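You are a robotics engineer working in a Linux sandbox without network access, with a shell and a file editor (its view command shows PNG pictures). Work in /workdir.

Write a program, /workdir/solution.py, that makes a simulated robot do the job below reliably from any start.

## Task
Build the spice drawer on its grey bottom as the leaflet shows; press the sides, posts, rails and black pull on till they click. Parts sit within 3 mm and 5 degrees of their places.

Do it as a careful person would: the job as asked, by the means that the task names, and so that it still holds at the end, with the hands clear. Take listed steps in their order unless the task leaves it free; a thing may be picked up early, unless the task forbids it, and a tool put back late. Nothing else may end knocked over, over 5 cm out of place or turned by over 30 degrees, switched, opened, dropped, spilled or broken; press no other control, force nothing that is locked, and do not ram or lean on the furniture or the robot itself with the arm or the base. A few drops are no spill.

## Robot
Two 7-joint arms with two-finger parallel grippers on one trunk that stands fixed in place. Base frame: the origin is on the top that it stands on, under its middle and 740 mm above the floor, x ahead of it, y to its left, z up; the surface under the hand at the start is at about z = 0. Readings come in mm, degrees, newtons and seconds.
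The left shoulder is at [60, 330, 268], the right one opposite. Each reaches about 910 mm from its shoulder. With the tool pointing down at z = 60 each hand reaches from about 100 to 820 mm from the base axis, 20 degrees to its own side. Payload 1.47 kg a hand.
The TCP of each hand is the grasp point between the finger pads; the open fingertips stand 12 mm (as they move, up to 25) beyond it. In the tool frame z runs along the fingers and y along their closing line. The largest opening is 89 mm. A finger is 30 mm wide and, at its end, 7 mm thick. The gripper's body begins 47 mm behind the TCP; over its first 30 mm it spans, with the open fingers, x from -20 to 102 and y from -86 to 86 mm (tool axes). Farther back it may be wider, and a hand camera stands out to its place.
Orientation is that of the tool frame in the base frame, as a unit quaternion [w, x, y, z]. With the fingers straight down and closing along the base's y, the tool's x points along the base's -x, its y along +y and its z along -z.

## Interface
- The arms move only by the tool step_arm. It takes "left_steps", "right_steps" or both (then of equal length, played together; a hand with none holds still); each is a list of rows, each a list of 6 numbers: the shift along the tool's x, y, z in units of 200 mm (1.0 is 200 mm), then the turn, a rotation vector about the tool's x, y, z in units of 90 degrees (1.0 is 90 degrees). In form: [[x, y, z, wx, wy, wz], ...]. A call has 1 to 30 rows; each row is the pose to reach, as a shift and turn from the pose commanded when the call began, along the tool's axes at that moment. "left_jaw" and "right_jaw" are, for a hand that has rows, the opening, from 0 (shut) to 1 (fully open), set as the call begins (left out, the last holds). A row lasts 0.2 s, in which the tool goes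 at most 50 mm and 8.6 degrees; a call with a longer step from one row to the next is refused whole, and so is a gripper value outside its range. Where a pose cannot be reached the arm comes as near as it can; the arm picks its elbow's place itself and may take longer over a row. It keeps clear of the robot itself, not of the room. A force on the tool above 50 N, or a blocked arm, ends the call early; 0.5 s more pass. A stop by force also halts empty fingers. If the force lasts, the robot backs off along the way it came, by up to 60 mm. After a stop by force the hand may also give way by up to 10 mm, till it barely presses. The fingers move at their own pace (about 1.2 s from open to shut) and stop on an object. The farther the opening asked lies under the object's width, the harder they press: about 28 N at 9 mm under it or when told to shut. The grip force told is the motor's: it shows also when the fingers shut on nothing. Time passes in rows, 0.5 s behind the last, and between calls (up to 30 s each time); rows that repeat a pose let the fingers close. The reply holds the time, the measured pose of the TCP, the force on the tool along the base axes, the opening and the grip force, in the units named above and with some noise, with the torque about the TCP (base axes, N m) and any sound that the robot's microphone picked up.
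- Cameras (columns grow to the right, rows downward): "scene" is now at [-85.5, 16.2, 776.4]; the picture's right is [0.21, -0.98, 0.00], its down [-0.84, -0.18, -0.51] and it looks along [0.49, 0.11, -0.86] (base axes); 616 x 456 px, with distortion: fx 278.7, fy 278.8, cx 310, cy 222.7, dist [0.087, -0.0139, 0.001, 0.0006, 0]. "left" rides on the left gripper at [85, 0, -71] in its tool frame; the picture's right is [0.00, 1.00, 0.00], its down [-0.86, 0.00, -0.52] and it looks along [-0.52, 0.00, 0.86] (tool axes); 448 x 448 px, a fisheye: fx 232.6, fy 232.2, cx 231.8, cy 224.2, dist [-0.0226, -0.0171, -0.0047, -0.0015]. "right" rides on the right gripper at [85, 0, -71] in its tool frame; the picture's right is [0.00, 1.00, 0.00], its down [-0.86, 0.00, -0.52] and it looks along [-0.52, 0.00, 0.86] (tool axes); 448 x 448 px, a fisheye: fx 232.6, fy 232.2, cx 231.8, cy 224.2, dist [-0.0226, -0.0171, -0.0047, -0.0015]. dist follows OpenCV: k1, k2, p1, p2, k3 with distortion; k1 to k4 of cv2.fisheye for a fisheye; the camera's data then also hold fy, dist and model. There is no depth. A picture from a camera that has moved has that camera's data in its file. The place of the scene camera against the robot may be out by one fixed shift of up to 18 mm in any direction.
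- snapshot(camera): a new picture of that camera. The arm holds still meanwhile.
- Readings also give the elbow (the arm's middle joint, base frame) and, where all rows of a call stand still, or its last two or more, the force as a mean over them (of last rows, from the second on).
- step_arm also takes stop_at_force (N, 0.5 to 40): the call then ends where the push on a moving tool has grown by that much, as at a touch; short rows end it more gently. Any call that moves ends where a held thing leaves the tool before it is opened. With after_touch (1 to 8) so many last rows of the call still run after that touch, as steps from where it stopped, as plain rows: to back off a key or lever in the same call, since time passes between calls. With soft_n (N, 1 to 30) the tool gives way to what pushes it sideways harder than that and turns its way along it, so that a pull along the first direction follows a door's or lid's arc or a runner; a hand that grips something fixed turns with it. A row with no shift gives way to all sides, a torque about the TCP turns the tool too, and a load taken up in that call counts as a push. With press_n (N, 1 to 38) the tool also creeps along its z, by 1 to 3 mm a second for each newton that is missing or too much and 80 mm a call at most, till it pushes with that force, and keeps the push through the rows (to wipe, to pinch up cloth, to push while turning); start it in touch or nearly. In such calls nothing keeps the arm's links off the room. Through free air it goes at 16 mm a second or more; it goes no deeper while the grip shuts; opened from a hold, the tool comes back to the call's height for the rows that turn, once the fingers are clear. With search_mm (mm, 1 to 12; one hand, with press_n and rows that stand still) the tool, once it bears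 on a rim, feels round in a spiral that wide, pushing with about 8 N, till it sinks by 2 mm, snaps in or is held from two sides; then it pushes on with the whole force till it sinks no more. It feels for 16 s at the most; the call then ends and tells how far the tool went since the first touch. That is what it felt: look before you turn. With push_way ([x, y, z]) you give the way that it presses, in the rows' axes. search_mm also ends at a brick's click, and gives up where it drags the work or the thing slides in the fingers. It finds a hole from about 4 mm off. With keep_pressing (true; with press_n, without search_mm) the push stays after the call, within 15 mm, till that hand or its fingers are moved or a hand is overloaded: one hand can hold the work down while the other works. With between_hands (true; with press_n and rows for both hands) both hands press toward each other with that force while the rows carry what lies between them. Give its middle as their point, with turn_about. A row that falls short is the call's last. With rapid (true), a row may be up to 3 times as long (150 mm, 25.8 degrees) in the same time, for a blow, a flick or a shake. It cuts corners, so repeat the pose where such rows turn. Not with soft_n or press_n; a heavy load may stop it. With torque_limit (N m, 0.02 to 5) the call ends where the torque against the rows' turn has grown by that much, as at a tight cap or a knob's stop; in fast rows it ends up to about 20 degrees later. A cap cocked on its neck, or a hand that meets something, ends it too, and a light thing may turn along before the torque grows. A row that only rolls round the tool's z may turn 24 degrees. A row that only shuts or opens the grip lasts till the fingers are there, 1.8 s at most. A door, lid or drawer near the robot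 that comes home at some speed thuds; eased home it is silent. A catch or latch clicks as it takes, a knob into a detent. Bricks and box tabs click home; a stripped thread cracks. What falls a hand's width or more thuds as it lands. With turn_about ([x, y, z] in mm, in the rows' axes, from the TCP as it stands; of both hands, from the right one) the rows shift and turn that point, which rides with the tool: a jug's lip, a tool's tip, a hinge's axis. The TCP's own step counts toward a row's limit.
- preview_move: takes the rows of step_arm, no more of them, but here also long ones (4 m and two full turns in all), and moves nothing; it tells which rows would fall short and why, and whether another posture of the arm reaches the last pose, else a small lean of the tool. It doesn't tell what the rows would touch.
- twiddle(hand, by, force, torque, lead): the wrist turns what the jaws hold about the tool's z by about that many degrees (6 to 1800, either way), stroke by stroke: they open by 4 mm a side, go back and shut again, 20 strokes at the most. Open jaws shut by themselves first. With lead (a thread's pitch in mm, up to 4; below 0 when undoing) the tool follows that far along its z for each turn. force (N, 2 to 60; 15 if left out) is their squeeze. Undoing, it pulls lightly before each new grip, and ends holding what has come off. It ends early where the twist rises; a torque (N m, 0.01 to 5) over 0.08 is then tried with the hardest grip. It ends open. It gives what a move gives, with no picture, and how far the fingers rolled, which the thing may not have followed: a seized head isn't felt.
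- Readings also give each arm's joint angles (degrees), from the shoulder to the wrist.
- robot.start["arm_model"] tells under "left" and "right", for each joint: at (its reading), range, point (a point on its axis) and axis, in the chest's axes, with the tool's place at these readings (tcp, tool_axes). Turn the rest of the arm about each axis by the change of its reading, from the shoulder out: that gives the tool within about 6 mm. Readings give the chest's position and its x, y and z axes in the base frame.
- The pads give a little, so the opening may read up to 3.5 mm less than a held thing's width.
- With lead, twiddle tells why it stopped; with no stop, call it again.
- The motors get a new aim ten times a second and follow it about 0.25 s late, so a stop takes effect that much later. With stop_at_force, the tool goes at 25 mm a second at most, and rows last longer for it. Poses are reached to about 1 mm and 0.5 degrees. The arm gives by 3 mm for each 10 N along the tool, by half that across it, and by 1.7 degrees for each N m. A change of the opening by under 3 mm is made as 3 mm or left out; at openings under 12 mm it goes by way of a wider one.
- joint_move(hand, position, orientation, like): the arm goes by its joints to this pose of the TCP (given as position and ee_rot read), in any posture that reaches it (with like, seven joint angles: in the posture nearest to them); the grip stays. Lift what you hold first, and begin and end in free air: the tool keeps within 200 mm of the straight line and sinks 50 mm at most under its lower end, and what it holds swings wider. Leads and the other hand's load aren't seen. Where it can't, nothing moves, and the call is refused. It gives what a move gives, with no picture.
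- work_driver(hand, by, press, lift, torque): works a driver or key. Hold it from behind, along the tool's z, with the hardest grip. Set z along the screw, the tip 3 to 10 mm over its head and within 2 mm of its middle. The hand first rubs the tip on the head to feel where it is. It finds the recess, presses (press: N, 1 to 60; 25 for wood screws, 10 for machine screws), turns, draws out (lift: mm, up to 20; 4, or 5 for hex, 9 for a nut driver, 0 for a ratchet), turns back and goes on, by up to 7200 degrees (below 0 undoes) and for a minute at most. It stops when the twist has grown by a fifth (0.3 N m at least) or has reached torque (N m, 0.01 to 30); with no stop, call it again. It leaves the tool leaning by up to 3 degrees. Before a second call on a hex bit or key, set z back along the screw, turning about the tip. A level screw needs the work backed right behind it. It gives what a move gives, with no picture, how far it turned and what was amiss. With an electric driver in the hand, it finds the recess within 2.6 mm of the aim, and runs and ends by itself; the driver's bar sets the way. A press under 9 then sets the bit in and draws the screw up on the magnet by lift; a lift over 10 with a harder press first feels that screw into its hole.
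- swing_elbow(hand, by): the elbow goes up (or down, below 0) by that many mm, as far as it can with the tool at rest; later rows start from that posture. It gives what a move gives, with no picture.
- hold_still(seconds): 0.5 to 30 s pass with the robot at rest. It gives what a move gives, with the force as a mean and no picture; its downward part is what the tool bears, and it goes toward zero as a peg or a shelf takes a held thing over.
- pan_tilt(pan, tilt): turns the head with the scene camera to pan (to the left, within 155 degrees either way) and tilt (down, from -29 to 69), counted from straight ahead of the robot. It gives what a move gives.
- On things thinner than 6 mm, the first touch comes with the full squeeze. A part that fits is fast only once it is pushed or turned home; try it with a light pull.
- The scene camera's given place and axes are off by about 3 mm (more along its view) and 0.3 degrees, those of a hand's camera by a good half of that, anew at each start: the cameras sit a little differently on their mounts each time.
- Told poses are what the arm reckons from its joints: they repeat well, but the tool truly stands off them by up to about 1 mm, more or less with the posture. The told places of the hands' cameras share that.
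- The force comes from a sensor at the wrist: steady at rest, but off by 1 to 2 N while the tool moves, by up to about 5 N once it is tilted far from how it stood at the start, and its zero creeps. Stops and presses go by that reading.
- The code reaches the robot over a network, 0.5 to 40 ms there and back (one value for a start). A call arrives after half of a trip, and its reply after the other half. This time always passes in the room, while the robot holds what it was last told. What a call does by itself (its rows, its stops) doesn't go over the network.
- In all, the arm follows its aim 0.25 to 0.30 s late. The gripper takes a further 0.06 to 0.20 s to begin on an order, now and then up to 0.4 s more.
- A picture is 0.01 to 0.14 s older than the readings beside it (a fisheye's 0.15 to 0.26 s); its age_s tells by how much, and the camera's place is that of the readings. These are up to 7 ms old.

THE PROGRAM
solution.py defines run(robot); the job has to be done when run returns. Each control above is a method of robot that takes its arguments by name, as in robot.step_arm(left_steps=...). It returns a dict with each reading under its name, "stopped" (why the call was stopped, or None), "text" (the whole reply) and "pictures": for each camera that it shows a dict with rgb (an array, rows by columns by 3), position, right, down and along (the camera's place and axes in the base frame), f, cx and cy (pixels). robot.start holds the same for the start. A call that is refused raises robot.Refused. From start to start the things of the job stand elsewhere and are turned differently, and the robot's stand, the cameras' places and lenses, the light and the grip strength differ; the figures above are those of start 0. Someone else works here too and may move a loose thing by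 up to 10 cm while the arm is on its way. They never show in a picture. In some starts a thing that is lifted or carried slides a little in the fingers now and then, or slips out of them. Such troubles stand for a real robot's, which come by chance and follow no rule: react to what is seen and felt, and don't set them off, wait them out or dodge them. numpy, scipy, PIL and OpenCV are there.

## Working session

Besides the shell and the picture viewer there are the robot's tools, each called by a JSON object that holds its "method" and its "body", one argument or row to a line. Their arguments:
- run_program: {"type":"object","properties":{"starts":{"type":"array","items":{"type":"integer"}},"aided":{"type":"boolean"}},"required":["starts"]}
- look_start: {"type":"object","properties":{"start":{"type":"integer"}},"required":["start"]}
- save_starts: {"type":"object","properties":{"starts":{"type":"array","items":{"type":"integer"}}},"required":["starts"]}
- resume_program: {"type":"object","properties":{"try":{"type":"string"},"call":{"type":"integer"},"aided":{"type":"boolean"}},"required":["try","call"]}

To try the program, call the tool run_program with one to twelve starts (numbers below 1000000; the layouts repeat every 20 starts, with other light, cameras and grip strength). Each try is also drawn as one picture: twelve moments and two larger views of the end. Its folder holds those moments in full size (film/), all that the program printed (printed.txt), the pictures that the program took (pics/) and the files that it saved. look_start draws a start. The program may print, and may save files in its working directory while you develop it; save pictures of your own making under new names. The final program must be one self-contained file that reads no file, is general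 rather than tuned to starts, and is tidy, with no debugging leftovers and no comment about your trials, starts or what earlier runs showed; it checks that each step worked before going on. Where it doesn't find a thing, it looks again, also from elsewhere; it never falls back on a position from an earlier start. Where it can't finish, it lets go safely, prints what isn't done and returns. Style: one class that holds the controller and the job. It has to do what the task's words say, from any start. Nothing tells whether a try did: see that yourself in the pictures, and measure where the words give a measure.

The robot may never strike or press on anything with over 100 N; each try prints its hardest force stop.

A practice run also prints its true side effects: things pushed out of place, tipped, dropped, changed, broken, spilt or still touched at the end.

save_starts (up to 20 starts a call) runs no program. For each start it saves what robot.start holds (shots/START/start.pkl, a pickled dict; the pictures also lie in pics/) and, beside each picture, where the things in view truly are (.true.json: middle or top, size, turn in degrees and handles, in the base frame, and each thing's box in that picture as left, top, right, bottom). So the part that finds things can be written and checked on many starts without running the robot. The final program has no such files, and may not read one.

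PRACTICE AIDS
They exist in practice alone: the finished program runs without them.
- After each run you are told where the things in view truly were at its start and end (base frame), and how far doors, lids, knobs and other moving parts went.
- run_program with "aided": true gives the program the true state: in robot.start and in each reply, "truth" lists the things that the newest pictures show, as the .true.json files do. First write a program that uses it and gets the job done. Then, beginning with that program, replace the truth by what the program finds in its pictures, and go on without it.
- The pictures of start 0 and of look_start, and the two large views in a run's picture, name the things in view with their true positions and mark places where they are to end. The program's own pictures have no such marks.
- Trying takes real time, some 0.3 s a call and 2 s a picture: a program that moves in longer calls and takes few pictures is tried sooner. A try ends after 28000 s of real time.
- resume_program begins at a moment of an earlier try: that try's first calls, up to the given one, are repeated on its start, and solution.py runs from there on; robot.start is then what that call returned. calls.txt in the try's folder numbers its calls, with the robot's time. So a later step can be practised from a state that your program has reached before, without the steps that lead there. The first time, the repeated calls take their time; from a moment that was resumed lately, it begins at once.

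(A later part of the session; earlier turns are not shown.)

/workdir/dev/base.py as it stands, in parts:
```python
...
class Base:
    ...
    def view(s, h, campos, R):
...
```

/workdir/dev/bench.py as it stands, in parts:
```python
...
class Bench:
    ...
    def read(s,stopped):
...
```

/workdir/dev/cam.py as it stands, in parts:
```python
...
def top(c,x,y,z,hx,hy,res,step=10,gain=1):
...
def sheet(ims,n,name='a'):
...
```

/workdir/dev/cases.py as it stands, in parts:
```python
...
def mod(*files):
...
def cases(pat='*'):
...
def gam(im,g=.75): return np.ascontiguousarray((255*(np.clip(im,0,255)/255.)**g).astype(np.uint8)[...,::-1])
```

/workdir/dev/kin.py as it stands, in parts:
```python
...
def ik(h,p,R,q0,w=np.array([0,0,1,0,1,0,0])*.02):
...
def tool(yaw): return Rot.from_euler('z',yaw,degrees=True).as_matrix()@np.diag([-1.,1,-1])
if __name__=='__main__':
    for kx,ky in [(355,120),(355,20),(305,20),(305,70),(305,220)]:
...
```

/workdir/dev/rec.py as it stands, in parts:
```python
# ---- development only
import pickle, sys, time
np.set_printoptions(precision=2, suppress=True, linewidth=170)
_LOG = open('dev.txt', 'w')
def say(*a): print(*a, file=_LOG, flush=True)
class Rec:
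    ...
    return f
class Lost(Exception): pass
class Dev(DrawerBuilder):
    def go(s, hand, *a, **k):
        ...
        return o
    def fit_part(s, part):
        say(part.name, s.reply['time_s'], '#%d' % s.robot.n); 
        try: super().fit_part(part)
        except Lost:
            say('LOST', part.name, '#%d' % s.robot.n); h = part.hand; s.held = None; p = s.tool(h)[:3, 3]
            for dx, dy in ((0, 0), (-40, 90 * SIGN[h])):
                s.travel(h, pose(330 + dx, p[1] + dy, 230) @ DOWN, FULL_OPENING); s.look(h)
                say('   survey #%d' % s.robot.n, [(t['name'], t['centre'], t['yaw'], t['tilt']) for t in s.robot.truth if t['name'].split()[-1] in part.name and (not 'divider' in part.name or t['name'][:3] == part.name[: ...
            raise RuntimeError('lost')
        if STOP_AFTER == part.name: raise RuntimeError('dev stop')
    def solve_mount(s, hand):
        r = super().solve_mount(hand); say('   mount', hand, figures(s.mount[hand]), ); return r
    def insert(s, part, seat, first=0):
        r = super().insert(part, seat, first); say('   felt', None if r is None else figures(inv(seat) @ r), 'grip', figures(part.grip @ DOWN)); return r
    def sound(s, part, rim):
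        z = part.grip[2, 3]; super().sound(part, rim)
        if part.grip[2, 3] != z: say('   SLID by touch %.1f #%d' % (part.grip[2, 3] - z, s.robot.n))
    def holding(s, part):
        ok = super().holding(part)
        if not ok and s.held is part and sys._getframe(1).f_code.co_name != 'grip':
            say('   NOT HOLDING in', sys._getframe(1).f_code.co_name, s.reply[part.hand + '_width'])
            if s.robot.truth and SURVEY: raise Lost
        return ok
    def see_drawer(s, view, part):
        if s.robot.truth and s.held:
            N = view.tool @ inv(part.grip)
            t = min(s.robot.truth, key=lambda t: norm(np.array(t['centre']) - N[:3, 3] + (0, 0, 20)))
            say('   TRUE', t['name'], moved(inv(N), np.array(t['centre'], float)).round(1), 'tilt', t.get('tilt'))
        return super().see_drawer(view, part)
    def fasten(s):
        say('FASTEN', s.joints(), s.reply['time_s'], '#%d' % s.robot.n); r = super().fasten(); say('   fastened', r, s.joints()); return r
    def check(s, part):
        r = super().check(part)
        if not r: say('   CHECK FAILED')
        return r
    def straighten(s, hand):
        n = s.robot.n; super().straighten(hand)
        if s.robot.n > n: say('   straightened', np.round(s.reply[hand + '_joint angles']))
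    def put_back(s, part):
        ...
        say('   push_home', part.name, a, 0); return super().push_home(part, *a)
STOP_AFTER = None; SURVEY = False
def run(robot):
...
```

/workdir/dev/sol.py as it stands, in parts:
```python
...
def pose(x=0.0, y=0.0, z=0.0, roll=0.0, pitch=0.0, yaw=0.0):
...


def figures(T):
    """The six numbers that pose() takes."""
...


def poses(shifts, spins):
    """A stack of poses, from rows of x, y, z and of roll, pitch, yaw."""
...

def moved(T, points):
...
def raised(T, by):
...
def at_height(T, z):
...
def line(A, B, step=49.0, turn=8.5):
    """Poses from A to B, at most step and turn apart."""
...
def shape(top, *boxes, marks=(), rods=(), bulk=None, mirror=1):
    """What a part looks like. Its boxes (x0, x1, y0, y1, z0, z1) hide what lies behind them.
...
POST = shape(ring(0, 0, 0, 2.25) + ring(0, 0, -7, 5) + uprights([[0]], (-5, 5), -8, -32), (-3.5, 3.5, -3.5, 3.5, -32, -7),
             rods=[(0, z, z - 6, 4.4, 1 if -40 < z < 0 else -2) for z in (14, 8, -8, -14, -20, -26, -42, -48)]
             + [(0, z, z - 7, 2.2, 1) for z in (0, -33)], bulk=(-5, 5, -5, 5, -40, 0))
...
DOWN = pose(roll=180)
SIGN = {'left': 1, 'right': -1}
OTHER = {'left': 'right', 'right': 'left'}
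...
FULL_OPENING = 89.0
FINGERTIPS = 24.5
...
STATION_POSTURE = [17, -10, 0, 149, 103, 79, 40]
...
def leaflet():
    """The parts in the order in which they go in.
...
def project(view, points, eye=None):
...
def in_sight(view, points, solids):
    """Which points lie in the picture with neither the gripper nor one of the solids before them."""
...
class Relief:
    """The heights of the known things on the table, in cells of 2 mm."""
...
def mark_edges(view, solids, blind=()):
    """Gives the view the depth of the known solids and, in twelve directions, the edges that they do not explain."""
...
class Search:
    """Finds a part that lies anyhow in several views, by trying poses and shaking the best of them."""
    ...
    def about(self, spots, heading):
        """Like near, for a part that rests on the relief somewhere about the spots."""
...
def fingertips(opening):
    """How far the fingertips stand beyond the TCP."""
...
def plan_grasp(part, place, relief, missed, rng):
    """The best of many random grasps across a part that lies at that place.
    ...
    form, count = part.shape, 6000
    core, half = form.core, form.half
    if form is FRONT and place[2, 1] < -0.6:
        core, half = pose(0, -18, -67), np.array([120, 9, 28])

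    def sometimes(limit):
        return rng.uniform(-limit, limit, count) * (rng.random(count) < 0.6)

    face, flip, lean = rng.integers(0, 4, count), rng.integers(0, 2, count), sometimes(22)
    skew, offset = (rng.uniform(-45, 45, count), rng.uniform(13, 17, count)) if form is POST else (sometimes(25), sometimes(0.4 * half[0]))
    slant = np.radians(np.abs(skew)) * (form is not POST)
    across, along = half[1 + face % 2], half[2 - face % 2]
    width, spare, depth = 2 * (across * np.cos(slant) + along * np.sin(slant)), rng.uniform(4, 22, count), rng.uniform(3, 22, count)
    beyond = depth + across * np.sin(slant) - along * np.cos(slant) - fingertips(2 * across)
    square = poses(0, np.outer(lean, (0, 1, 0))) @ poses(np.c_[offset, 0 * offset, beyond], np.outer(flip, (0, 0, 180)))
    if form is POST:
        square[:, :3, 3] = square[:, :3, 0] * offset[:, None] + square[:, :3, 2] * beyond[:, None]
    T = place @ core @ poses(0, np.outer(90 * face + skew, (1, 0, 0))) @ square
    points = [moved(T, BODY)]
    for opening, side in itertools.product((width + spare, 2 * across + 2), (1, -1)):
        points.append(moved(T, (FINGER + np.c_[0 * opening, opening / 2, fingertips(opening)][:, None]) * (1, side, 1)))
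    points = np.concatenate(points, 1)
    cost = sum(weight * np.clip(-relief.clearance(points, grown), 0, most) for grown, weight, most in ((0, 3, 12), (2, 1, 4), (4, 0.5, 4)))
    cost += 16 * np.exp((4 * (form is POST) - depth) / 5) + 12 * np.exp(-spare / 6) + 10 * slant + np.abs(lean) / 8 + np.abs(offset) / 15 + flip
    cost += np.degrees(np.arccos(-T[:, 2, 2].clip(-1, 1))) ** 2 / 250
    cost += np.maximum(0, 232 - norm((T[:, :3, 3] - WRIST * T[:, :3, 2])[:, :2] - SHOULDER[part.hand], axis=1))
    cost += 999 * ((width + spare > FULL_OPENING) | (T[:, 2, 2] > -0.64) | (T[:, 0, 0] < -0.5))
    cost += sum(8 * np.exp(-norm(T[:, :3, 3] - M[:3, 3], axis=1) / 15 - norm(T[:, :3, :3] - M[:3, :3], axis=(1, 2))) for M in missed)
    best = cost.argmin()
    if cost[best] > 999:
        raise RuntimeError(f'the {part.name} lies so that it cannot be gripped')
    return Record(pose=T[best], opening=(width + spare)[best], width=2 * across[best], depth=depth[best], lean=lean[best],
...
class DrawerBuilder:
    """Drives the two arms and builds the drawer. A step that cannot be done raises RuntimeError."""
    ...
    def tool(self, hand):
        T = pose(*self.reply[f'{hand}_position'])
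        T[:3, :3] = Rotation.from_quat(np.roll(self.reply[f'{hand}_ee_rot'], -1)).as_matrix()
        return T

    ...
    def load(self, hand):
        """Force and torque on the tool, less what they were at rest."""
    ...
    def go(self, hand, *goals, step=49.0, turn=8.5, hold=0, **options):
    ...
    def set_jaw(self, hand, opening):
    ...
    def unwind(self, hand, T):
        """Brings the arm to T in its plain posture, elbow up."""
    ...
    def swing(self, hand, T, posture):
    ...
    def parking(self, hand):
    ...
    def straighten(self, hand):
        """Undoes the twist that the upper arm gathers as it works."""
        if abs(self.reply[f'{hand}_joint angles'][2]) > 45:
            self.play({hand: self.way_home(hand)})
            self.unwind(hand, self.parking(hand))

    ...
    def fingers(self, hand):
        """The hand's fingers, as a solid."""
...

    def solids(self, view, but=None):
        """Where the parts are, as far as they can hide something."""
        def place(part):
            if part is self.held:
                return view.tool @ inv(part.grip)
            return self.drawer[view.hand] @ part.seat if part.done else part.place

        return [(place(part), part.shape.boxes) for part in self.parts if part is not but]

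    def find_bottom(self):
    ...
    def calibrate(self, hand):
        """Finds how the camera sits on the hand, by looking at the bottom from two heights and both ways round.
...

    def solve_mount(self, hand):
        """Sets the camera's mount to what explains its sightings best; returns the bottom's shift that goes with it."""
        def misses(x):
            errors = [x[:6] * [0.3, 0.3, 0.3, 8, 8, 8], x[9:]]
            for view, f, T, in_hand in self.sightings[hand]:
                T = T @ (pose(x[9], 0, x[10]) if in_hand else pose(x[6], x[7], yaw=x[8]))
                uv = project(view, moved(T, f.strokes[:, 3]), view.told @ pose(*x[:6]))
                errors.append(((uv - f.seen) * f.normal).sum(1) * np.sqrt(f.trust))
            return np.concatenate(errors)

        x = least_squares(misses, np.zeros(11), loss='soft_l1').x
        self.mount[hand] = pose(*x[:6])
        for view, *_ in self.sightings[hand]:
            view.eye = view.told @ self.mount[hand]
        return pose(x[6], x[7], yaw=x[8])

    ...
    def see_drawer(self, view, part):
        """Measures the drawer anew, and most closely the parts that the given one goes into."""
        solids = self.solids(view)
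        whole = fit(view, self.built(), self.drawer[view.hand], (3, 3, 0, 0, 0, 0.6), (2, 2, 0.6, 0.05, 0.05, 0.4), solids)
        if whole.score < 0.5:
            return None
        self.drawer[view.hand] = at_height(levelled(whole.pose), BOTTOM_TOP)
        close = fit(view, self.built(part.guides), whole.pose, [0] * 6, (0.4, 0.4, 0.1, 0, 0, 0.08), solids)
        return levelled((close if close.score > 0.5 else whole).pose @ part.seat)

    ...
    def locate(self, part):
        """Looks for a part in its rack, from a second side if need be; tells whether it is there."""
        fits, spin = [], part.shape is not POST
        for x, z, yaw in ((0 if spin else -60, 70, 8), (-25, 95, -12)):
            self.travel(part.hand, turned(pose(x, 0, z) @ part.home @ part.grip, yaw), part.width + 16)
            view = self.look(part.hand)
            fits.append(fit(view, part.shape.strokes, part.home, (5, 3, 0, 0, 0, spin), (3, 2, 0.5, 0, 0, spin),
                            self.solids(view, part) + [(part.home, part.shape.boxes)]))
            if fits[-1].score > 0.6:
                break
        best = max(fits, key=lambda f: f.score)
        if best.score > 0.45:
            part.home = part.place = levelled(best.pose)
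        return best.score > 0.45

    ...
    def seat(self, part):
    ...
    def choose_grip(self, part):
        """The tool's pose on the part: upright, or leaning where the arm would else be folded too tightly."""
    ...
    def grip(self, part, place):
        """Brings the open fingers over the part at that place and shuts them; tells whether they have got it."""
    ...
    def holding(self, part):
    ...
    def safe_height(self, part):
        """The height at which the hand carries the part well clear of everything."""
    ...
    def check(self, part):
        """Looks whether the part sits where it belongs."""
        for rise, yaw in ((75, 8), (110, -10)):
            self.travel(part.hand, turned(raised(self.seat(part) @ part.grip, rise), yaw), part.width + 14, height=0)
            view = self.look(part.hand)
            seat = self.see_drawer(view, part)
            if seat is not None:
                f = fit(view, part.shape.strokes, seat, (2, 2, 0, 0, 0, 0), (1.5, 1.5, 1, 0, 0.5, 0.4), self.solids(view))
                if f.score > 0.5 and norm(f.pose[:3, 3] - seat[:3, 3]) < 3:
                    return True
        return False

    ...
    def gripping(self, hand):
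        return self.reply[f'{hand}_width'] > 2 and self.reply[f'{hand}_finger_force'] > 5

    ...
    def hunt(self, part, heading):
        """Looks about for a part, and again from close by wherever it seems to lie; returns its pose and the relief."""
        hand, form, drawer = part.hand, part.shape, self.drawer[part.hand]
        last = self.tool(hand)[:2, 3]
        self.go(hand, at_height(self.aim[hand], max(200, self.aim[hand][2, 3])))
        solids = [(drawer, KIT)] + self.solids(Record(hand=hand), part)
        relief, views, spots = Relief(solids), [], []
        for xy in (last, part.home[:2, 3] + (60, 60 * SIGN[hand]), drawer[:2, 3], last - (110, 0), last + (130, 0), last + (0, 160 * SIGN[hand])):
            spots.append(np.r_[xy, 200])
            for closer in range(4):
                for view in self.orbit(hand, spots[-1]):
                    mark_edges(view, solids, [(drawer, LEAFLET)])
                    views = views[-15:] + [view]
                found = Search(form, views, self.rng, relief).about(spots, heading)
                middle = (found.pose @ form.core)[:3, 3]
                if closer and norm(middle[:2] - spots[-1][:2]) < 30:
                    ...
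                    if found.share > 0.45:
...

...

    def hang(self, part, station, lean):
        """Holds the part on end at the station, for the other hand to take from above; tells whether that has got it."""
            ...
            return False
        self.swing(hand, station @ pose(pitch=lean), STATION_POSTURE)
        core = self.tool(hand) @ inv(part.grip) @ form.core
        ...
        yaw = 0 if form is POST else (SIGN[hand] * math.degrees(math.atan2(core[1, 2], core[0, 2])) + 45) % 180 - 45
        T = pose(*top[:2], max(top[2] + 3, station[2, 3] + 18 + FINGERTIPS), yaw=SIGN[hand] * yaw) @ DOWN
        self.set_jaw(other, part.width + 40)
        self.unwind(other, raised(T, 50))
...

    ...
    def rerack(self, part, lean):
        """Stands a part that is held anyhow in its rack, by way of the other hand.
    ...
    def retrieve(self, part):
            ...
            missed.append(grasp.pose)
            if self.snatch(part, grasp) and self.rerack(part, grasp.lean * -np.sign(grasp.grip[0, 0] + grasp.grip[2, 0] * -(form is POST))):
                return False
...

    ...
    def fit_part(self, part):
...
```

```bash
cd /workdir/dev; python - <<'E'
s=open('sol.py').read()
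def rep(a,b,n=1):
    global s
    assert s.count(a)>=1,a
    s=s.replace(a,b,n)
rep("face, flip, lean = rng.integers(0, 4, count), rng.integers(0, 2, count), sometimes(22)","face, flip, lean = rng.integers(0, 4, count), rng.integers(0, 2, count), np.abs(sometimes(22))")
rep('''    square = poses(0, np.outer(lean, (0, 1, 0))) @ poses(np.c_[offset, 0 * offset, beyond], np.outer(flip, (0, 0, 180)))
    if form is POST:
        square[:, :3, 3] = square[:, :3, 0] * offset[:, None] + square[:, :3, 2] * beyond[:, None]
''','''    X, Y, Z = np.eye(3)[:, None]
    square = poses(0, 180 * flip[:, None] * Z) @ poses(offset[:, None] * X, -lean[:, None] * Y) @ poses(beyond[:, None] * Z, np.zeros((count, 3)))
''')
rep("poses(0, np.outer(90 * face + skew, (1, 0, 0)))","poses(0, (90 * face + skew)[:, None] * X)")
rep("np.abs(lean) / 8","lean / 8")
rep("def hang(self, part, station, lean):","def hang(self, part, station, lean):")
rep("self.swing(hand, station @ pose(pitch=lean), STATION_POSTURE)","self.swing(hand, station @ pose(pitch=-lean), STATION_POSTURE)")
rep("        T = pose(*top[:2], max(top[2] + 3, station[2, 3] + 18 + FINGERTIPS), yaw=SIGN[hand] * yaw) @ DOWN\n",
"        fingers = moved(self.tool(hand), np.array([-18, 0, FINGERTIPS]))\n        T = pose(*top[:2], max(top[2] + 3, fingers[2] + FINGERTIPS), yaw=SIGN[hand] * yaw) @ DOWN\n")
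rep("self.rerack(part, grasp.lean * -np.sign(grasp.grip[0, 0] + grasp.grip[2, 0] * -(form is POST)))","self.rerack(part, grasp.lean)")
rep("def solids(self, view, but=None):","def solids(self, hand, but=None):")
rep("return view.tool @ inv(part.grip)\n            return self.drawer[view.hand] @ part.seat","return self.tool(hand) @ inv(part.grip)\n            return self.drawer[hand] @ part.seat")
rep("solids = self.solids(view)","solids = self.solids(view.hand)")
rep("self.solids(view, part)","self.solids(part.hand, part)")
rep("self.solids(view))","self.solids(part.hand))")
rep("self.solids(Record(hand=hand), part)","self.solids(hand, part)")
open('sol.py','w').write(s)
E
grep -n "self.solids" sol.py
cat > s1.py <<'E'
from cases import *
import time
m=mod('sol.py'); parts={p.name:p for p in m.leaflet()}; OPT=Record()
for a in sys.argv[2:]:
    if '=' in a: k,v=a.split('='); setattr(OPT,k,v)
ims=[]; ok=n=0; found={}
def solids(c): return [(c.drawer,m.KIT)]+[(T,parts[k].shape.boxes) for k,T in c.places.items() if k!=c.name and T[2,3]>-100]+[(T,parts[k].shape.boxes) for (r,k),T in found.items() if r==c.id[:7] and k!=c.name]
def draw(c,v,form,T,half=150,g=None):
    im=cv2.resize(gam(v.image),None,fx=2,fy=2,interpolation=cv2.INTER_CUBIC)
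    P=m.moved(T,form.points); ok=m.in_sight(v,P,[(T,form.boxes)])|(form.radii!=0)
    for u in m.project(v,P)[ok]: cv2.circle(im,tuple(np.rint(u*2+.5).astype(int)),1,(0,0,255),-1)
    if g:
        for s in (1,-1):
            p=g.opening/2; t=m.fingertips(g.opening)
            for z in (t,t-15):
                cv2.polylines(im,[np.rint(2*m.project(v,m.moved(g.pose,np.array([(-15,s*p,z),(15,s*p,z),(15,s*(p+7),z),(-15,s*(p+7),z)])))).astype(np.int32)],True,(0,255,0) if z==t else (255,255,0))
    u,w=(m.project(v,(T@form.core)[:3,3])*2).astype(int)
    im=cv2.resize(np.pad(im,((half*2,)*2,(half*2,)*2,(0,0)))[w:w+4*half,u:u+4*half],(380,380),interpolation=cv2.INTER_AREA); cv2.putText(im,c.id,(3,16),0,.55,(0,255,255),1); return im
if __name__=='__main__':
  for c in cases(sys.argv[1]):
    if getattr(OPT,'only','') not in c.name+c.id: continue
    part=parts[c.name]; form=part.shape; t=time.time(); S=solids(c); relief=m.Relief(S); rng=np.random.default_rng(0)
    for v in c.views: m.mark_edges(v,S,[(c.drawer,m.LEAFLET)])
    f=m.Search(form,c.views,rng,relief).about([c.centre[:3,3]],np.array([1,0,0]))
    C=f.pose@form.core; err=C[:3,3]-c.true['centre'] if c.true else np.zeros(3)+np.nan
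    good=np.linalg.norm(err)<(12 if form is m.FRONT or 'side' in c.name else 5); ok+=good; n+=1; found[c.id[:7],c.name]=f.pose
    try: g=m.plan_grasp(part,f.pose,relief,[],rng); gs='cost %.1f w %.0f op %.0f d %.0f lean %.0f tilt %.0f'%(g.cost,g.width,g.opening,g.depth,g.lean,np.degrees(np.arccos(-g.pose[2,2])))
    except RuntimeError: g=None; gs='none'
    print(c.id,'%-16s'%c.name,'ok ' if good else 'BAD',err,'tilt %3.0f/%s'%(np.degrees(np.arccos(f.pose[2,2])),c.true and c.true['tilt']),'share %.2f'%f.share,'%.0fs'%(time.time()-t),gs,flush=True)
    if not good or getattr(OPT,'all',0): ims.append(draw(c,c.views[1],form,f.pose,50 if form is m.POST else 110,g))
  print(ok,'of',n)
  if ims: cam.sheet(ims[:20],5,getattr(OPT,'out','a'))
E
(python s1.py '032_start10*' all=1 out=a > /tmp/a.txt 2>&1 &  python s1.py '032_start11*' all=1 out=b > /tmp/b.txt 2>&1; wait); cat /tmp/a.txt /tmp/b.txt
```

```text
706:        solids = self.solids(view.hand)
730:                            self.solids(part.hand, part) + [(part.home, part.shape.boxes)]))
969:                f = fit(view, part.shape.strokes, seat, (2, 2, 0, 0, 0, 0), (1.5, 1.5, 1, 0, 0.5, 0.4), self.solids(part.hand))
1029:        solids = [(drawer, KIT)] + self.solids(hand, part)
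032_100_0 left side        ok  [ 0.3 -5.2 -0.1] tilt  88/86 share 0.65 14s cost 2.0 w 56 op 74 d 12 lean 0 tilt 2
032_100_1 oak divider 3    ok  [-0.8 -0.2 -0.9] tilt  62/62 share 0.70 14s cost 15.3 w 45 op 52 d 8 lean 0 tilt 28
032_100_2 walnut divider 2 ok  [ 0.4 -0.6 -0.1] tilt  92/90 share 0.64 14s cost 42.7 w 45 op 65 d 21 lean 0 tilt 2
032_100_3 back             ok  [ 0.3  0.2 -0.3] tilt  52/54 share 0.68 14s cost 11.3 w 12 op 54 d 9 lean 0 tilt 28
032_100_4 right rail       ok  [-1.7 -2.4 -0.2] tilt  71/8 share 0.59 11s cost 7.3 w 13 op 32 d 9 lean 0 tilt 5
032_100_5 pull             BAD [nan nan nan] tilt 105/None share 0.60 9s cost 17.5 w 14 op 28 d 17 lean 0 tilt 5
032_102_0 left side        ok  [-1.7 -4.6  1.6] tilt  82/87 share 0.51 15s cost 3.4 w 56 op 77 d 10 lean 5 tilt 9
032_102_1 oak divider 3    ok  [ 0.4  0.5 -0.2] tilt  91/90 share 0.72 13s cost 26.6 w 45 op 52 d 4 lean 0 tilt 12
032_102_2 walnut divider 2 ok  [-0.2  0.2 -0.3] tilt  91/90 share 0.63 13s cost 42.7 w 45 op 65 d 21 lean 0 tilt 1
032_102_3 back             ok  [0.2 1.3 0.1] tilt  89/90 share 0.57 14s cost 42.6 w 56 op 77 d 21 lean 0 tilt 1
032_102_4 right rail       ok  [-1.9  1.3  0.8] tilt  75/98 share 0.62 12s cost 8.6 w 13 op 35 d 6 lean 11 tilt 17
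032_102_5 pull             BAD [nan nan nan] tilt 100/None share 0.55 10s cost 35.9 w 14 op 47 d 4 lean 0 tilt 8
032_104_0 oak divider 2    ok  [ 0.3 -0.5  0. ] tilt  91/90 share 0.69 13s cost 42.6 w 45 op 66 d 21 lean 0 tilt 1
032_104_1 front            ok  [-0.5 -0.1 -9.5] tilt  90/90 share 0.70 25s cost 0.6 w 56 op 77 d 21 lean 0 tilt 0
032_104_2 walnut divider 2 ok  [ 1.1  0.5 -0.4] tilt  90/90 share 0.64 13s cost 42.6 w 45 op 66 d 21 lean 0 tilt 1
032_104_3 back             ok  [-0.1 -0.6 -0.9] tilt  65/66 share 0.61 14s cost 5.4 w 56 op 75 d 11 lean 0 tilt 28
032_104_4 right rail       ok  [-0.1 -0.3 -1.4] tilt  82/5 share 0.69 12s cost 11.6 w 13 op 23 d 8 lean 0 tilt 9
15 of 17
032_111_0 oak divider 2    ok  [ 0.8  0.2 -0.2] tilt  91/90 share 0.71 12s cost 39.6 w 45 op 49 d 4 lean 0 tilt 21
032_111_1 front            ok  [ 0.2 -2.8 -9.6] tilt 109/109 share 0.69 27s cost 2.1 w 56 op 77 d 21 lean 0 tilt 19
032_111_2 back             ok  [ 0.5 -0.1 -0.4] tilt 139/139 share 0.68 13s cost 9.5 w 12 op 40 d 9 lean 0 tilt 27
032_111_3 right rail       ok  [ 0.3 -0.   0.1] tilt  86/8 share 0.61 11s cost 3.3 w 13 op 32 d 11 lean 0 tilt 4
032_111_4 pull             BAD [nan nan nan] tilt 115/None share 0.53 9s cost 3.6 w 14 op 35 d 21 lean 0 tilt 27
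032_112_0 front            ok  [-2.1  0.1  3.1] tilt  80/77 share 0.43 26s none
032_112_1 right side       ok  [1.2 0.3 4.7] tilt   0/0 share 0.59 15s cost 0.6 w 14 op 34 d 22 lean 0 tilt 0
032_112_2 back             BAD [27.1 16.4 32. ] tilt   3/32 share 0.44 14s cost 0.7 w 12 op 32 d 22 lean 0 tilt 3
032_112_3 right rail       BAD [75.7 90.6 26.9] tilt  77/22 share 0.58 12s cost 3.7 w 13 op 33 d 16 lean 0 tilt 13
032_113_0 left side        ok  [1.5 0.  5.2] tilt   0/0 share 0.50 15s cost 0.6 w 14 op 34 d 22 lean 0 tilt 0
032_113_1 oak divider 3    ok  [ 1.1 -0.4  0.1] tilt  89/90 share 0.67 13s cost 43.4 w 45 op 61 d 18 lean 1 tilt 1
032_113_2 back             ok  [-0.7 -0.3 -0.1] tilt  27/27 share 0.58 14s cost 3.9 w 12 op 35 d 16 lean 0 tilt 24
032_113_3 right rail       ok  [-0.3 -0.4  0.7] tilt  85/5 share 0.62 12s cost 7.0 w 13 op 23 d 12 lean 0 tilt 7
032_117_0 oak divider 2    ok  [-0.6 -0.4 -1.2] tilt  72/69 share 0.72 13s cost 9.7 w 45 op 59 d 15 lean 0 tilt 11
032_117_1 front            ok  [-1.  -3.3 -9.3] tilt 108/108 share 0.69 26s cost 2.0 w 56 op 77 d 21 lean 0 tilt 18
032_117_2 walnut divider 2 ok  [-1.4  0.2 -0.1] tilt  89/90 share 0.62 13s cost 42.6 w 45 op 66 d 21 lean 0 tilt 1
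032_117_3 back             BAD [ 29.9 -19.7  40.1] tilt  23/28 share 0.45 14s cost 2.8 w 12 op 32 d 22 lean 0 tilt 23
032_117_4 right rail       ok  [-2.   0.1  1.1] tilt  67/74 share 0.59 11s cost 5.6 w 13 op 32 d 10 lean 0 tilt 27
14 of 18
```

View /workdir/v/a.png

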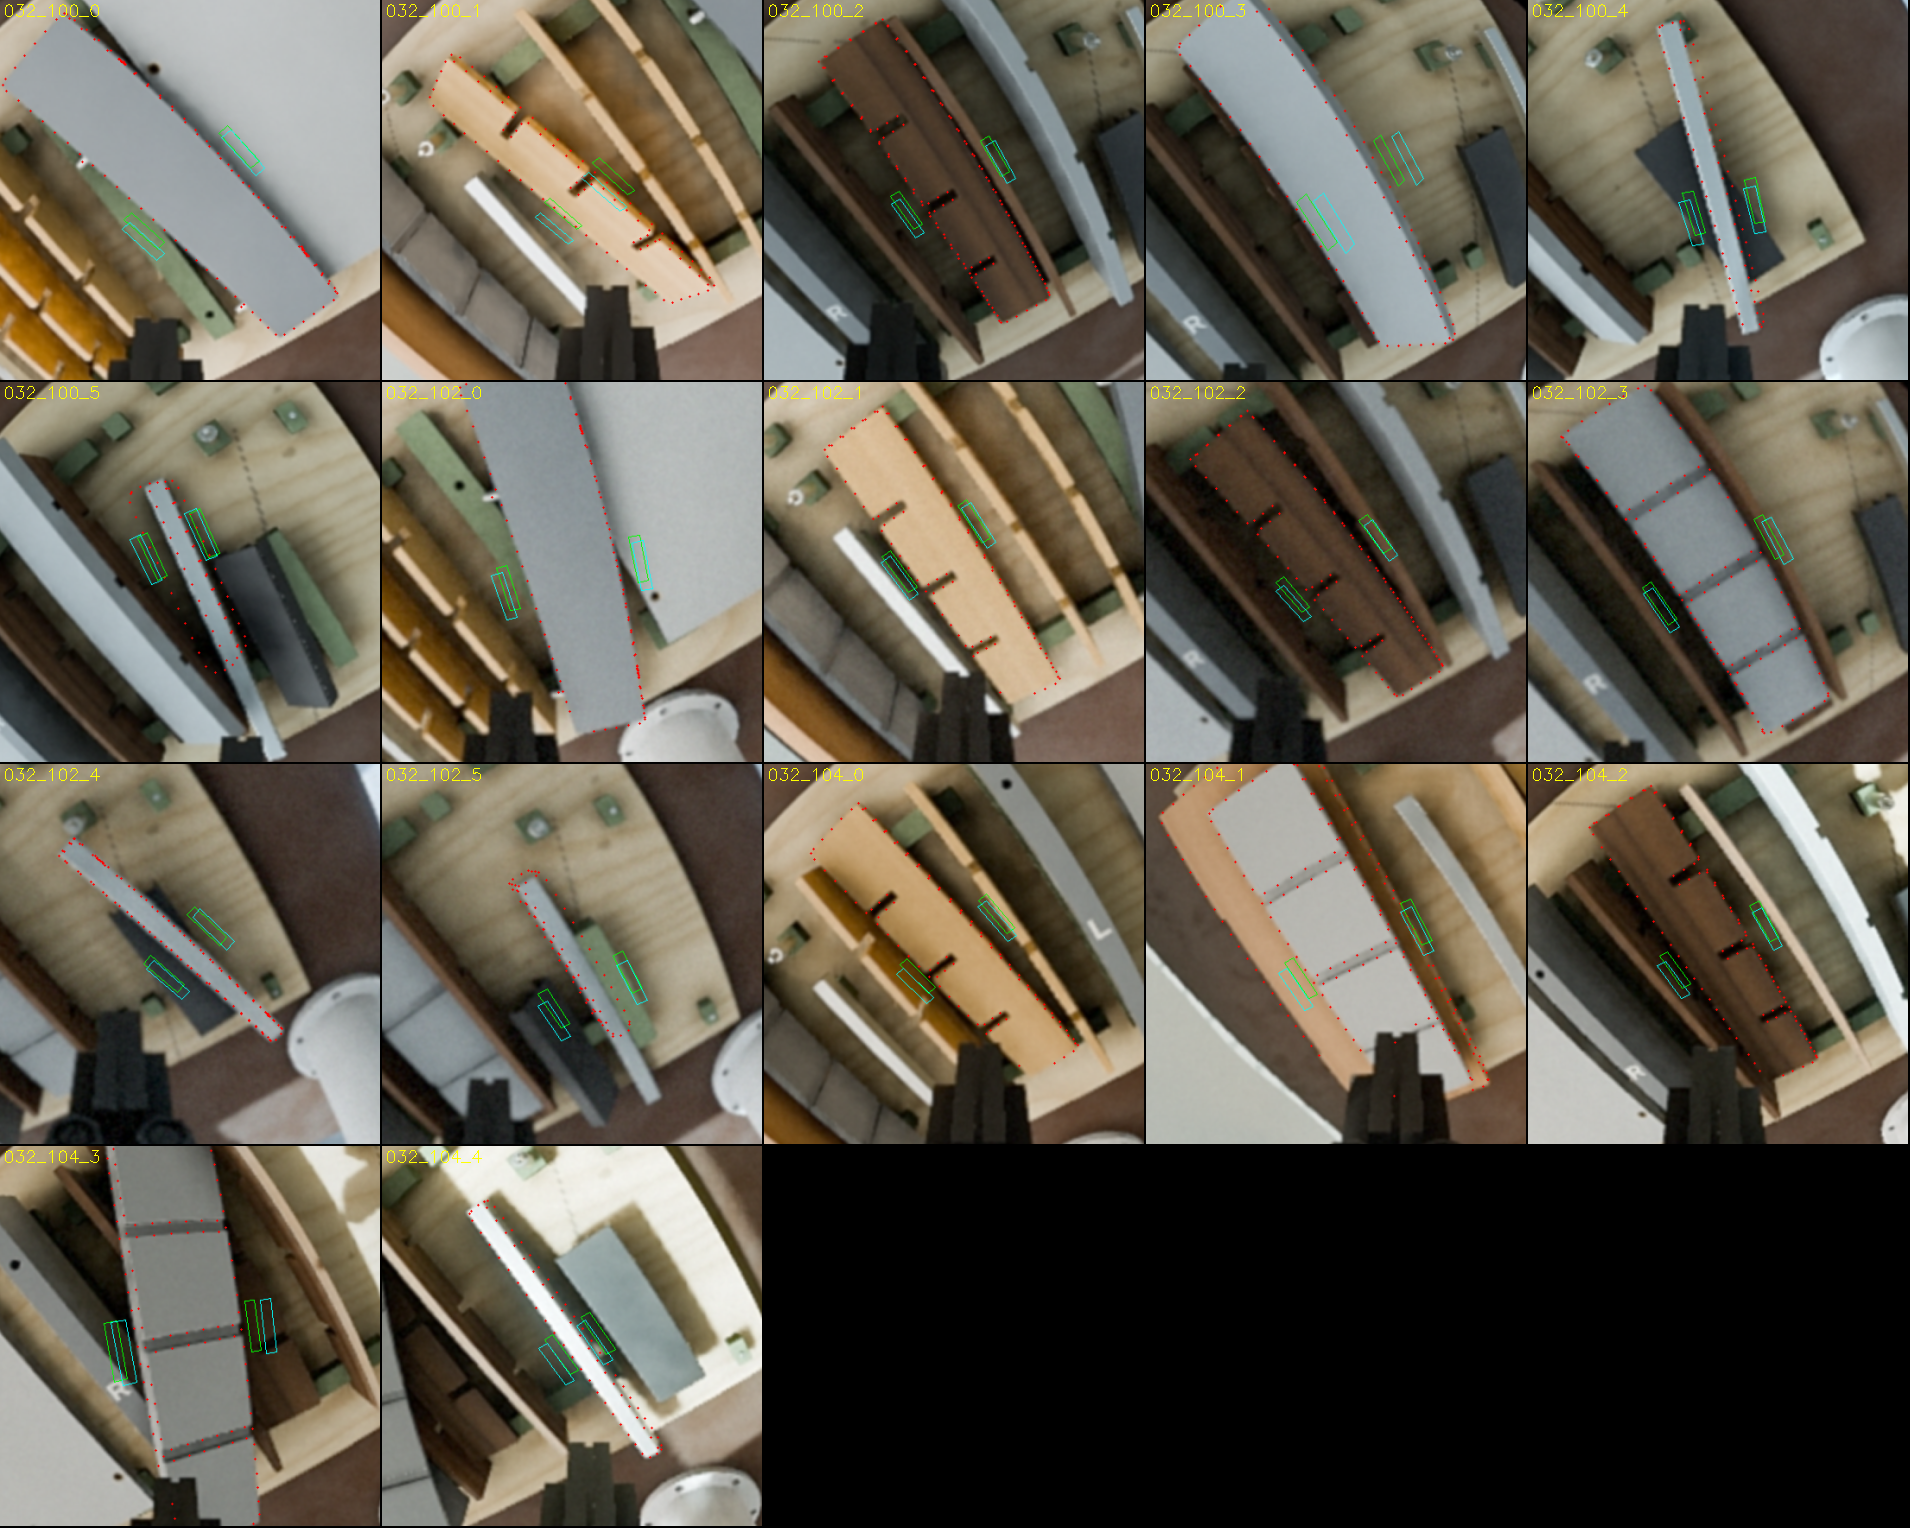

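```bash
cd /workdir/dev; python - <<'E'
s=open('rec.py').read()
a=s.index("    def fit_part(s, part):"); b=s.index("    def solve_mount")
s=s[:a]+'''    def fit_part(s, part):
        say(part.name, s.reply['time_s'], '#%d' % s.robot.n)
        super().fit_part(part)
        if STOP_AFTER == part.name: raise RuntimeError('dev stop')
    def true(s, part, near):
        key = next(v for k, v in {'post': 'post', 'side': 'side', 'back': 'back', 'front': 'front', 'oak': 'oak div', 'walnut': 'walnut', 'rail': 'gallery', 'pull': 'pull'}.items() if k in part.name)
        ts = [t for t in s.robot.truth or [] if key in t['name']]
        t = min(ts, key=lambda t: norm(t['centre'] - near)) if ts else None
        return t and 'err %s tilt %s' % ((near - t['centre']).round(1), t['tilt'])
    def pick(s, part):
        ok = super().pick(part)
        if ok and part.name in DROPS and s.holding(part):
            DROPS.remove(part.name); u = DICE.uniform; hand = part.hand
            if u() < FAR:
                T = at_height(s.aim[hand], s.safe_height(part)); s.go(hand, T)
                L = line(T, at_height(s.seat(part) @ part.grip, T[2, 3]), 10, 3); T = L[int(u() * len(L))]
            else:
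                T = raised(s.aim[hand], u(10, 110)); s.go(hand, T); k = (T[2, 3] - (part.home @ part.grip)[2, 3]) / 120
                T = pose(u(-15, 15) * k, u(-15, 15) * k) @ T @ pose(roll=u(-20, 20) * k, pitch=u(-6, 6) * k, yaw=u(-10, 10) * k)
            s.go(hand, T); s.set_jaw(hand, FULL_OPENING); say('  R DROPPED', part.name, '#%d' % s.robot.n, figures(inv(part.home @ part.grip) @ T).round())
        return ok
    def orbit(s, hand, spot):
        r = super().orbit(hand, spot); say('  R orbit #%d' % s.robot.n, moved(inv(s.drawer[hand]), spot).round()); return r
    def hunt(s, part, heading):
        global NOW
        NOW = s, part; return super().hunt(part, heading)
    def snatch(s, part, g):
        say('  R grasp #%d cost %.1f w %.0f open %.0f depth %.0f lean %.0f tilt %.0f' % (s.robot.n, g.cost, g.width, g.opening, g.depth, g.lean, np.degrees(np.arccos(-g.pose[2, 2]))))
        r = super().snatch(part, g); say('  R snatch', r, s.reply[part.hand + '_width'], 'short %.1f' % -(inv(g.grip) @ part.grip)[2, 3]); return r
    def hang(s, part, *a):
        r = super().hang(part, *a); say('  R hang', r, '#%d' % s.robot.n, s.reply[OTHER[part.hand] + '_width']); return r
    def take_over(s, part, *a):
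        r = super().take_over(part, *a); say('  R take_over', r, '#%d' % s.robot.n, s.reply[part.hand + '_width'], 'reversed' * bool(part.grip[0, 0] < 0)); return r
    def lay_down(s, hand):
        say('  R lay_down', hand, '#%d' % s.robot.n); super().lay_down(hand)
    def retrieve(s, part):
        t = s.reply['time_s']; say('  R retrieve', part.name, '#%d' % s.robot.n); r = super().retrieve(part); say('  R retrieved', r, '%.0f s' % (s.reply['time_s'] - t)); return r
'''+s[b:]
s=s.replace("            if s.robot.truth and SURVEY: raise Lost\n","").replace("class Lost(Exception): pass\n",'''_near = Search.near
def near(q, guesses, heading, stages=()):
    f = _near(q, guesses, heading, stages); b, part = NOW; C = f.pose @ q.form.core
    if q.relief: say('  R   found', figures(inv(b.drawer[part.hand]) @ C).round(), 'share %.2f' % f.share, b.true(part, C[:3, 3]))
    else: say('  R   in hand', figures(inv(guesses[0] @ q.form.core) @ C).round(1), 'share %.2f' % f.share)
    return f
Search.near = near
''').replace("STOP_AFTER = None; SURVEY = False","STOP_AFTER = None; DROPS = []; FAR = 0.2; DICE = None\ndef dice(robot):\n    global DICE\n    DICE = np.random.default_rng(int(np.asarray(robot.start['pictures']['scene']['rgb']).sum()))")
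s=s.replace("import pickle, sys, time\n","import pickle, sys, time, warnings\nwarnings.filterwarnings('ignore', 'Gimbal')\n")
open('rec.py','w').write(s)
E
cat > x6.py <<'E'
def run(robot):
    global STOP_AFTER
    dice(robot); b = Dev(Rec(robot))
    if DICE.random() < 0.5:
        DROPS.extend(['left side', 'right side', 'back', 'front', 'oak divider 1']); STOP_AFTER = 'oak divider 1'
        return b.run()
    for hand in SIGN: b.unwind(hand, b.parking(hand))
    b.find_bottom()
    for hand in ('right', 'left'): b.calibrate(hand)
    for part in b.parts: part.home = part.place = b.drawer[part.hand] @ part.rack
    P = {p.name: p for p in b.parts}
    for n in ('left side', 'right side', 'back'): b.fit_part(P[n])
    DROPS.extend(['right rail', 'pull', 'post 1', 'post 2'])
    for n in list(DROPS):
        try:
            if 'post' in n: b.fit_part(P[n]); continue
            b.pick(P[n]); b.held = None; b.retrieve(P[n]); say('  R located', b.locate(P[n]))
        except RuntimeError as e: say('  R error', e); break
E
cd ..; cat dev/sol.py dev/rec.py dev/x6.py > solution.py; python -m pyflakes solution.py 2>&1 | head; python -c "import ast;ast.parse(open('solution.py').read())"; cat dev/replay.py dev/lg.sh dev/ov.sh dev/pics.py dev/state.py
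```

```text
python3.13: No module named pyflakes
import pickle, sys, numpy as np, importlib.util, os
def load(run):
    f=open(f'/workdir/runs/{run}/rec.pkl','rb'); start=pickle.load(f); calls=[]
    while True:
        try: calls.append(pickle.load(f))
        except EOFError: break
    return start,calls
def module(path):
    src=open(path).read().split('# ---- development only')[0]
    import types; m=types.ModuleType('m'); exec(src,m.__dict__); return m
class Fake:
    class Refused(Exception): pass
    def __init__(s,run): s.start,s.calls=load(run); s.n=0; s.hook=None
    def __getattr__(s,name):
        def call(**kw):
            nm,k,out=s.calls[s.n]; assert nm==name,(nm,name,s.n); s.n+=1
            if s.hook: s.hook(s.n,nm,k,out)
            return out
        return call
#!/bin/bash
# dev/lg.sh RUN FROM [TO]
sed -n "/^$2/,/^${3:-zzz}/p" /workdir/runs/$1/dev.txt | sed -E 's/ +/ /g; s/\[ /[/g; s/ \]/]/g; s/-0\. /0 /g; s/ 0\. / 0 /g; s/; the commanded.*//; s/np.float64//g' | cut -c1-170
#!/bin/bash
# overview of runs: dev/ov.sh 025
for d in /workdir/runs/$1*; do echo "== $(basename $d)"; awk '
/^[a-zF]/ {name=$1 ($2 ~ /^[0-9]$/ ? $2 : ($3 ~ /^[0-9]$/ ? $3 : "")); if ($1=="left"||$1=="right") name=substr($1,1,1) $2; if ($1=="FASTEN") name="FASTEN" $2; printf " | %s", name}
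/heard/ {s=$0; n=gsub(/snap/,"",s); for(i=0;i<n;i++) printf " S"; n=gsub(/pop/,"",s); for(i=0;i<n;i++) printf " P"; if (s ~ /thud/) printf " THUD"}
/SLID/ {printf " slid%s", $4}
/felt None/ {printf " fail"}
/SET DOWN/ {printf " regrip"}
/NOT HOLDING/ {printf " DROP"}
/push_home/ {printf " <%s%s>", substr($2,1,1), substr($3,1,1)}
/fastened/ {printf " =%s", $3}
/STOP/ {printf " stop"}
/SHORT/ {printf " short"}
END {print ""}' $d/dev.txt; done
"""python dev/pics.py RUN COLS SCALE n... : sheet of the snapshots at these calls -> v/a.png"""
import sys; sys.path.insert(0,'/workdir/dev')
import cam, cv2
from replay import *
s,c=load(sys.argv[1]); ims=[]
for n in map(int,sys.argv[4:]):
    p=list(c[n-1][2]['pictures'].values())[0]; im=np.ascontiguousarray(np.asarray(p['rgb'])[...,::-1])
    im=(255*(im/255.)**0.75).astype(np.uint8)
    im=cv2.resize(im,None,fx=float(sys.argv[3]),fy=float(sys.argv[3]),interpolation=cv2.INTER_CUBIC); cv2.putText(im,str(n),(5,20),0,.7,(0,255,255),2); ims.append(im)
cam.sheet(ims,int(sys.argv[2]),'a')
"""python dev/state.py RUN N : the builder's state after call N of a run -> dev/state.pkl"""
import sys, pickle; sys.path.insert(0,'/workdir/dev')
from replay import *
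class Halt(Exception): pass
def state(run,n):
    m=module(f'/workdir/runs/{run}/solution.py'); r=Fake(run)
    class B(m.DrawerBuilder):
        def take(s,reply):
            super().take(reply)
            if r.n>=n: raise Halt
    b=B(r)
    try: b.build()
    except Halt: pass
    assert r.n==n,r.n
    return m,b
if __name__=='__main__':
    m,b=state(sys.argv[1],int(sys.argv[2]))
    d={k:v for k,v in b.__dict__.items() if k not in('robot','parts','held','reply')}
    d['parts']=[{k:v for k,v in p.__dict__.items() if k in('place','done','grip')} for p in b.parts]; d['held']=None if b.held is None else b.held.name
    pickle.dump(d,open('/workdir/dev/state.pkl','wb'))
```

```bash
cd /workdir/dev; cat > mock.py <<'E'
"""Dry run of the recovery on a robot that only tracks poses."""
from cases import *
import kin, replay, copy, warnings
warnings.filterwarnings('ignore')
m=mod('sol.py'); Rot=m.Rotation
start,calls=replay.load('032_start100'); PIC=next(o for n,k,o in calls if n=='snapshot')['pictures']; PIC=list(PIC.values())[0]
class Mock:
    class Refused(Exception): pass
    def __init__(s): s.start=dict(start); s.T={}; s.w={'left':89,'right':89}; s.q={h:np.array(start[h+'_joint angles']) for h in m.SIGN}; s.hold={}; s.n=0
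    def out(s):
        o=dict(start,stopped=None,text='',time_s=s.n); s.n+=1
        for h,T in s.T.items():
            o[h+'_position']=T[:3,3].tolist(); o[h+'_ee_rot']=np.roll(Rot.from_matrix(T[:3,:3]).as_quat(),1).tolist(); o[h+'_width']=s.w[h]; o[h+'_finger_force']=28*(s.w[h]==s.hold.get(h)); o[h+'_joint angles']=s.q[h]
        return o
    def reach(s,h,T,q0,tag):
        q,e=kin.ik(h,T[:3,3],T[:3,:3],np.array(q0,float)); s.q[h]=q
        if e>3 or tag=='jm': print('   ',tag,sys._getframe(3).f_code.co_name,sys._getframe(4).f_code.co_name,h,m.figures(T).round(),q.round(),'UNREACHED %.0f'%e if e>3 else '')
    def step_arm(s,**k):
        for h in m.SIGN:
            if h+'_steps' in k:
                prev=T0=s.T[h]
                for r in k[h+'_steps']:
                    D=m.pose(*np.array(r[:3])*200); D[:3,:3]=Rot.from_rotvec(np.array(r[3:])*90,degrees=True).as_matrix(); T=T0@D
                    d=m.inv(prev)@T; v=Rot.from_matrix(d[:3,:3]).as_rotvec(degrees=True)
                    assert m.norm(d[:3,3])<50 and (m.norm(v)<8.6 or m.norm(v[:2])<.01 and m.norm(d[:3,3])<.01 and m.norm(v)<24),(d,v); prev=T
                s.T[h]=T; s.reach(h,T,s.q[h],'row')
                if h+'_jaw' in k: s.w[h]=max(k[h+'_jaw']*89,s.hold.get(h,0))
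        return s.out()
    def joint_move(s,hand,position,orientation,like):
        T=m.pose(*position); T[:3,:3]=Rot.from_quat(np.roll(orientation,-1)).as_matrix(); s.T[hand]=T; s.reach(hand,T,like,'jm'); return s.out()
    def snapshot(s,camera):
        E=s.T[camera]@m.pose(85,0,-71); R=E[:3,:3]
        return dict(pictures={camera:dict(PIC,position=E[:3,3],right=R@(0,1,0),down=R@(-.86,0,-.52),along=R@(-.52,0,.86))})
for name,place in (('left side',m.pose(-10,230,3,roll=90,yaw=10)),('back',m.pose(-10,-400,2,roll=-90,yaw=170)),('post 1',m.pose(60,-300,-11,pitch=90,yaw=40)),('pull',m.pose(-130,-300,-16,roll=180,yaw=-10))):
    r=Mock(); b=m.DrawerBuilder(r); b.drawer=dict.fromkeys(m.SIGN,m.pose(323,70,31))
    for h in m.SIGN: b.unwind(h,b.parking(h))
    for p in b.parts: p.home=p.place=b.drawer['left']@p.rack
    part=next(p for p in b.parts if p.name==name)
    for p in b.parts[:b.parts.index(part)] if 0 else []: pass
    for p in b.parts:
        if p is part: break
        p.done=True; p.place=b.seat(p)
    part.grip=b.choose_grip(part); place=b.drawer['left']@place; print(name)
    def about(q,spots,heading): return m.Record(pose=place,share=.6)
    _n=getattr(m.Search,'_n',m.Search.near); m.Search._n=_n
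    def near(q,g,h,st=()):
        if name=='pull': _n(q,g,h,st)
        return m.Record(pose=g[0],share=.6)
    m.Search.about,m.Search.near=about,near
    sn=b.snatch
    def snatch(part,g):
        print('  grasp',m.figures(g.pose).round(),g.cost,g.width,g.opening,g.depth,g.lean); r.hold={part.hand:g.width,m.OTHER[part.hand]:part.width}; o=sn(part,g); r.hold[part.hand]=part.width; return o
    b.snatch=snatch
    print(b.retrieve(part),r.n)
b.lay_down('right')
E
python mock.py 2>&1 | grep -v "jm unwind <module>" | cut -c1-170
```

```text
left side
  grasp [279. 322.  42. 180.   5.  10.] 5.879592006369471 56.0 72.87718747622614 18.854751388866724 5.290672039491557
  grasp [295. 325.  43. 178.   0.  10.] 10.556697406639875 56.0 76.21659462871898 17.04687795630154 0.0
  grasp [285. 324.  49. 180.  10.  10.] 14.013789509798148 56.0 77.0425669358237 11.546418801500256 10.340719154492703
  grasp [276. 322.  39. 180.  11.  10.] 16.56924938903558 56.0 77.94688157632294 21.803299934222068 10.879319641652081
  grasp [264. 320.  50. 180.  10.  10.] 20.670489043707747 56.0 76.64862990167954 10.182662412502195 10.454900043985928
Traceback (most recent call last):
  File "/workdir/dev/mock.py", line 54, in <module>
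    print(b.retrieve(part),r.n)
          ~~~~~~~~~~^^^^^^
  File "<string>", line 1178, in retrieve
RuntimeError: the left side cannot be picked up
```

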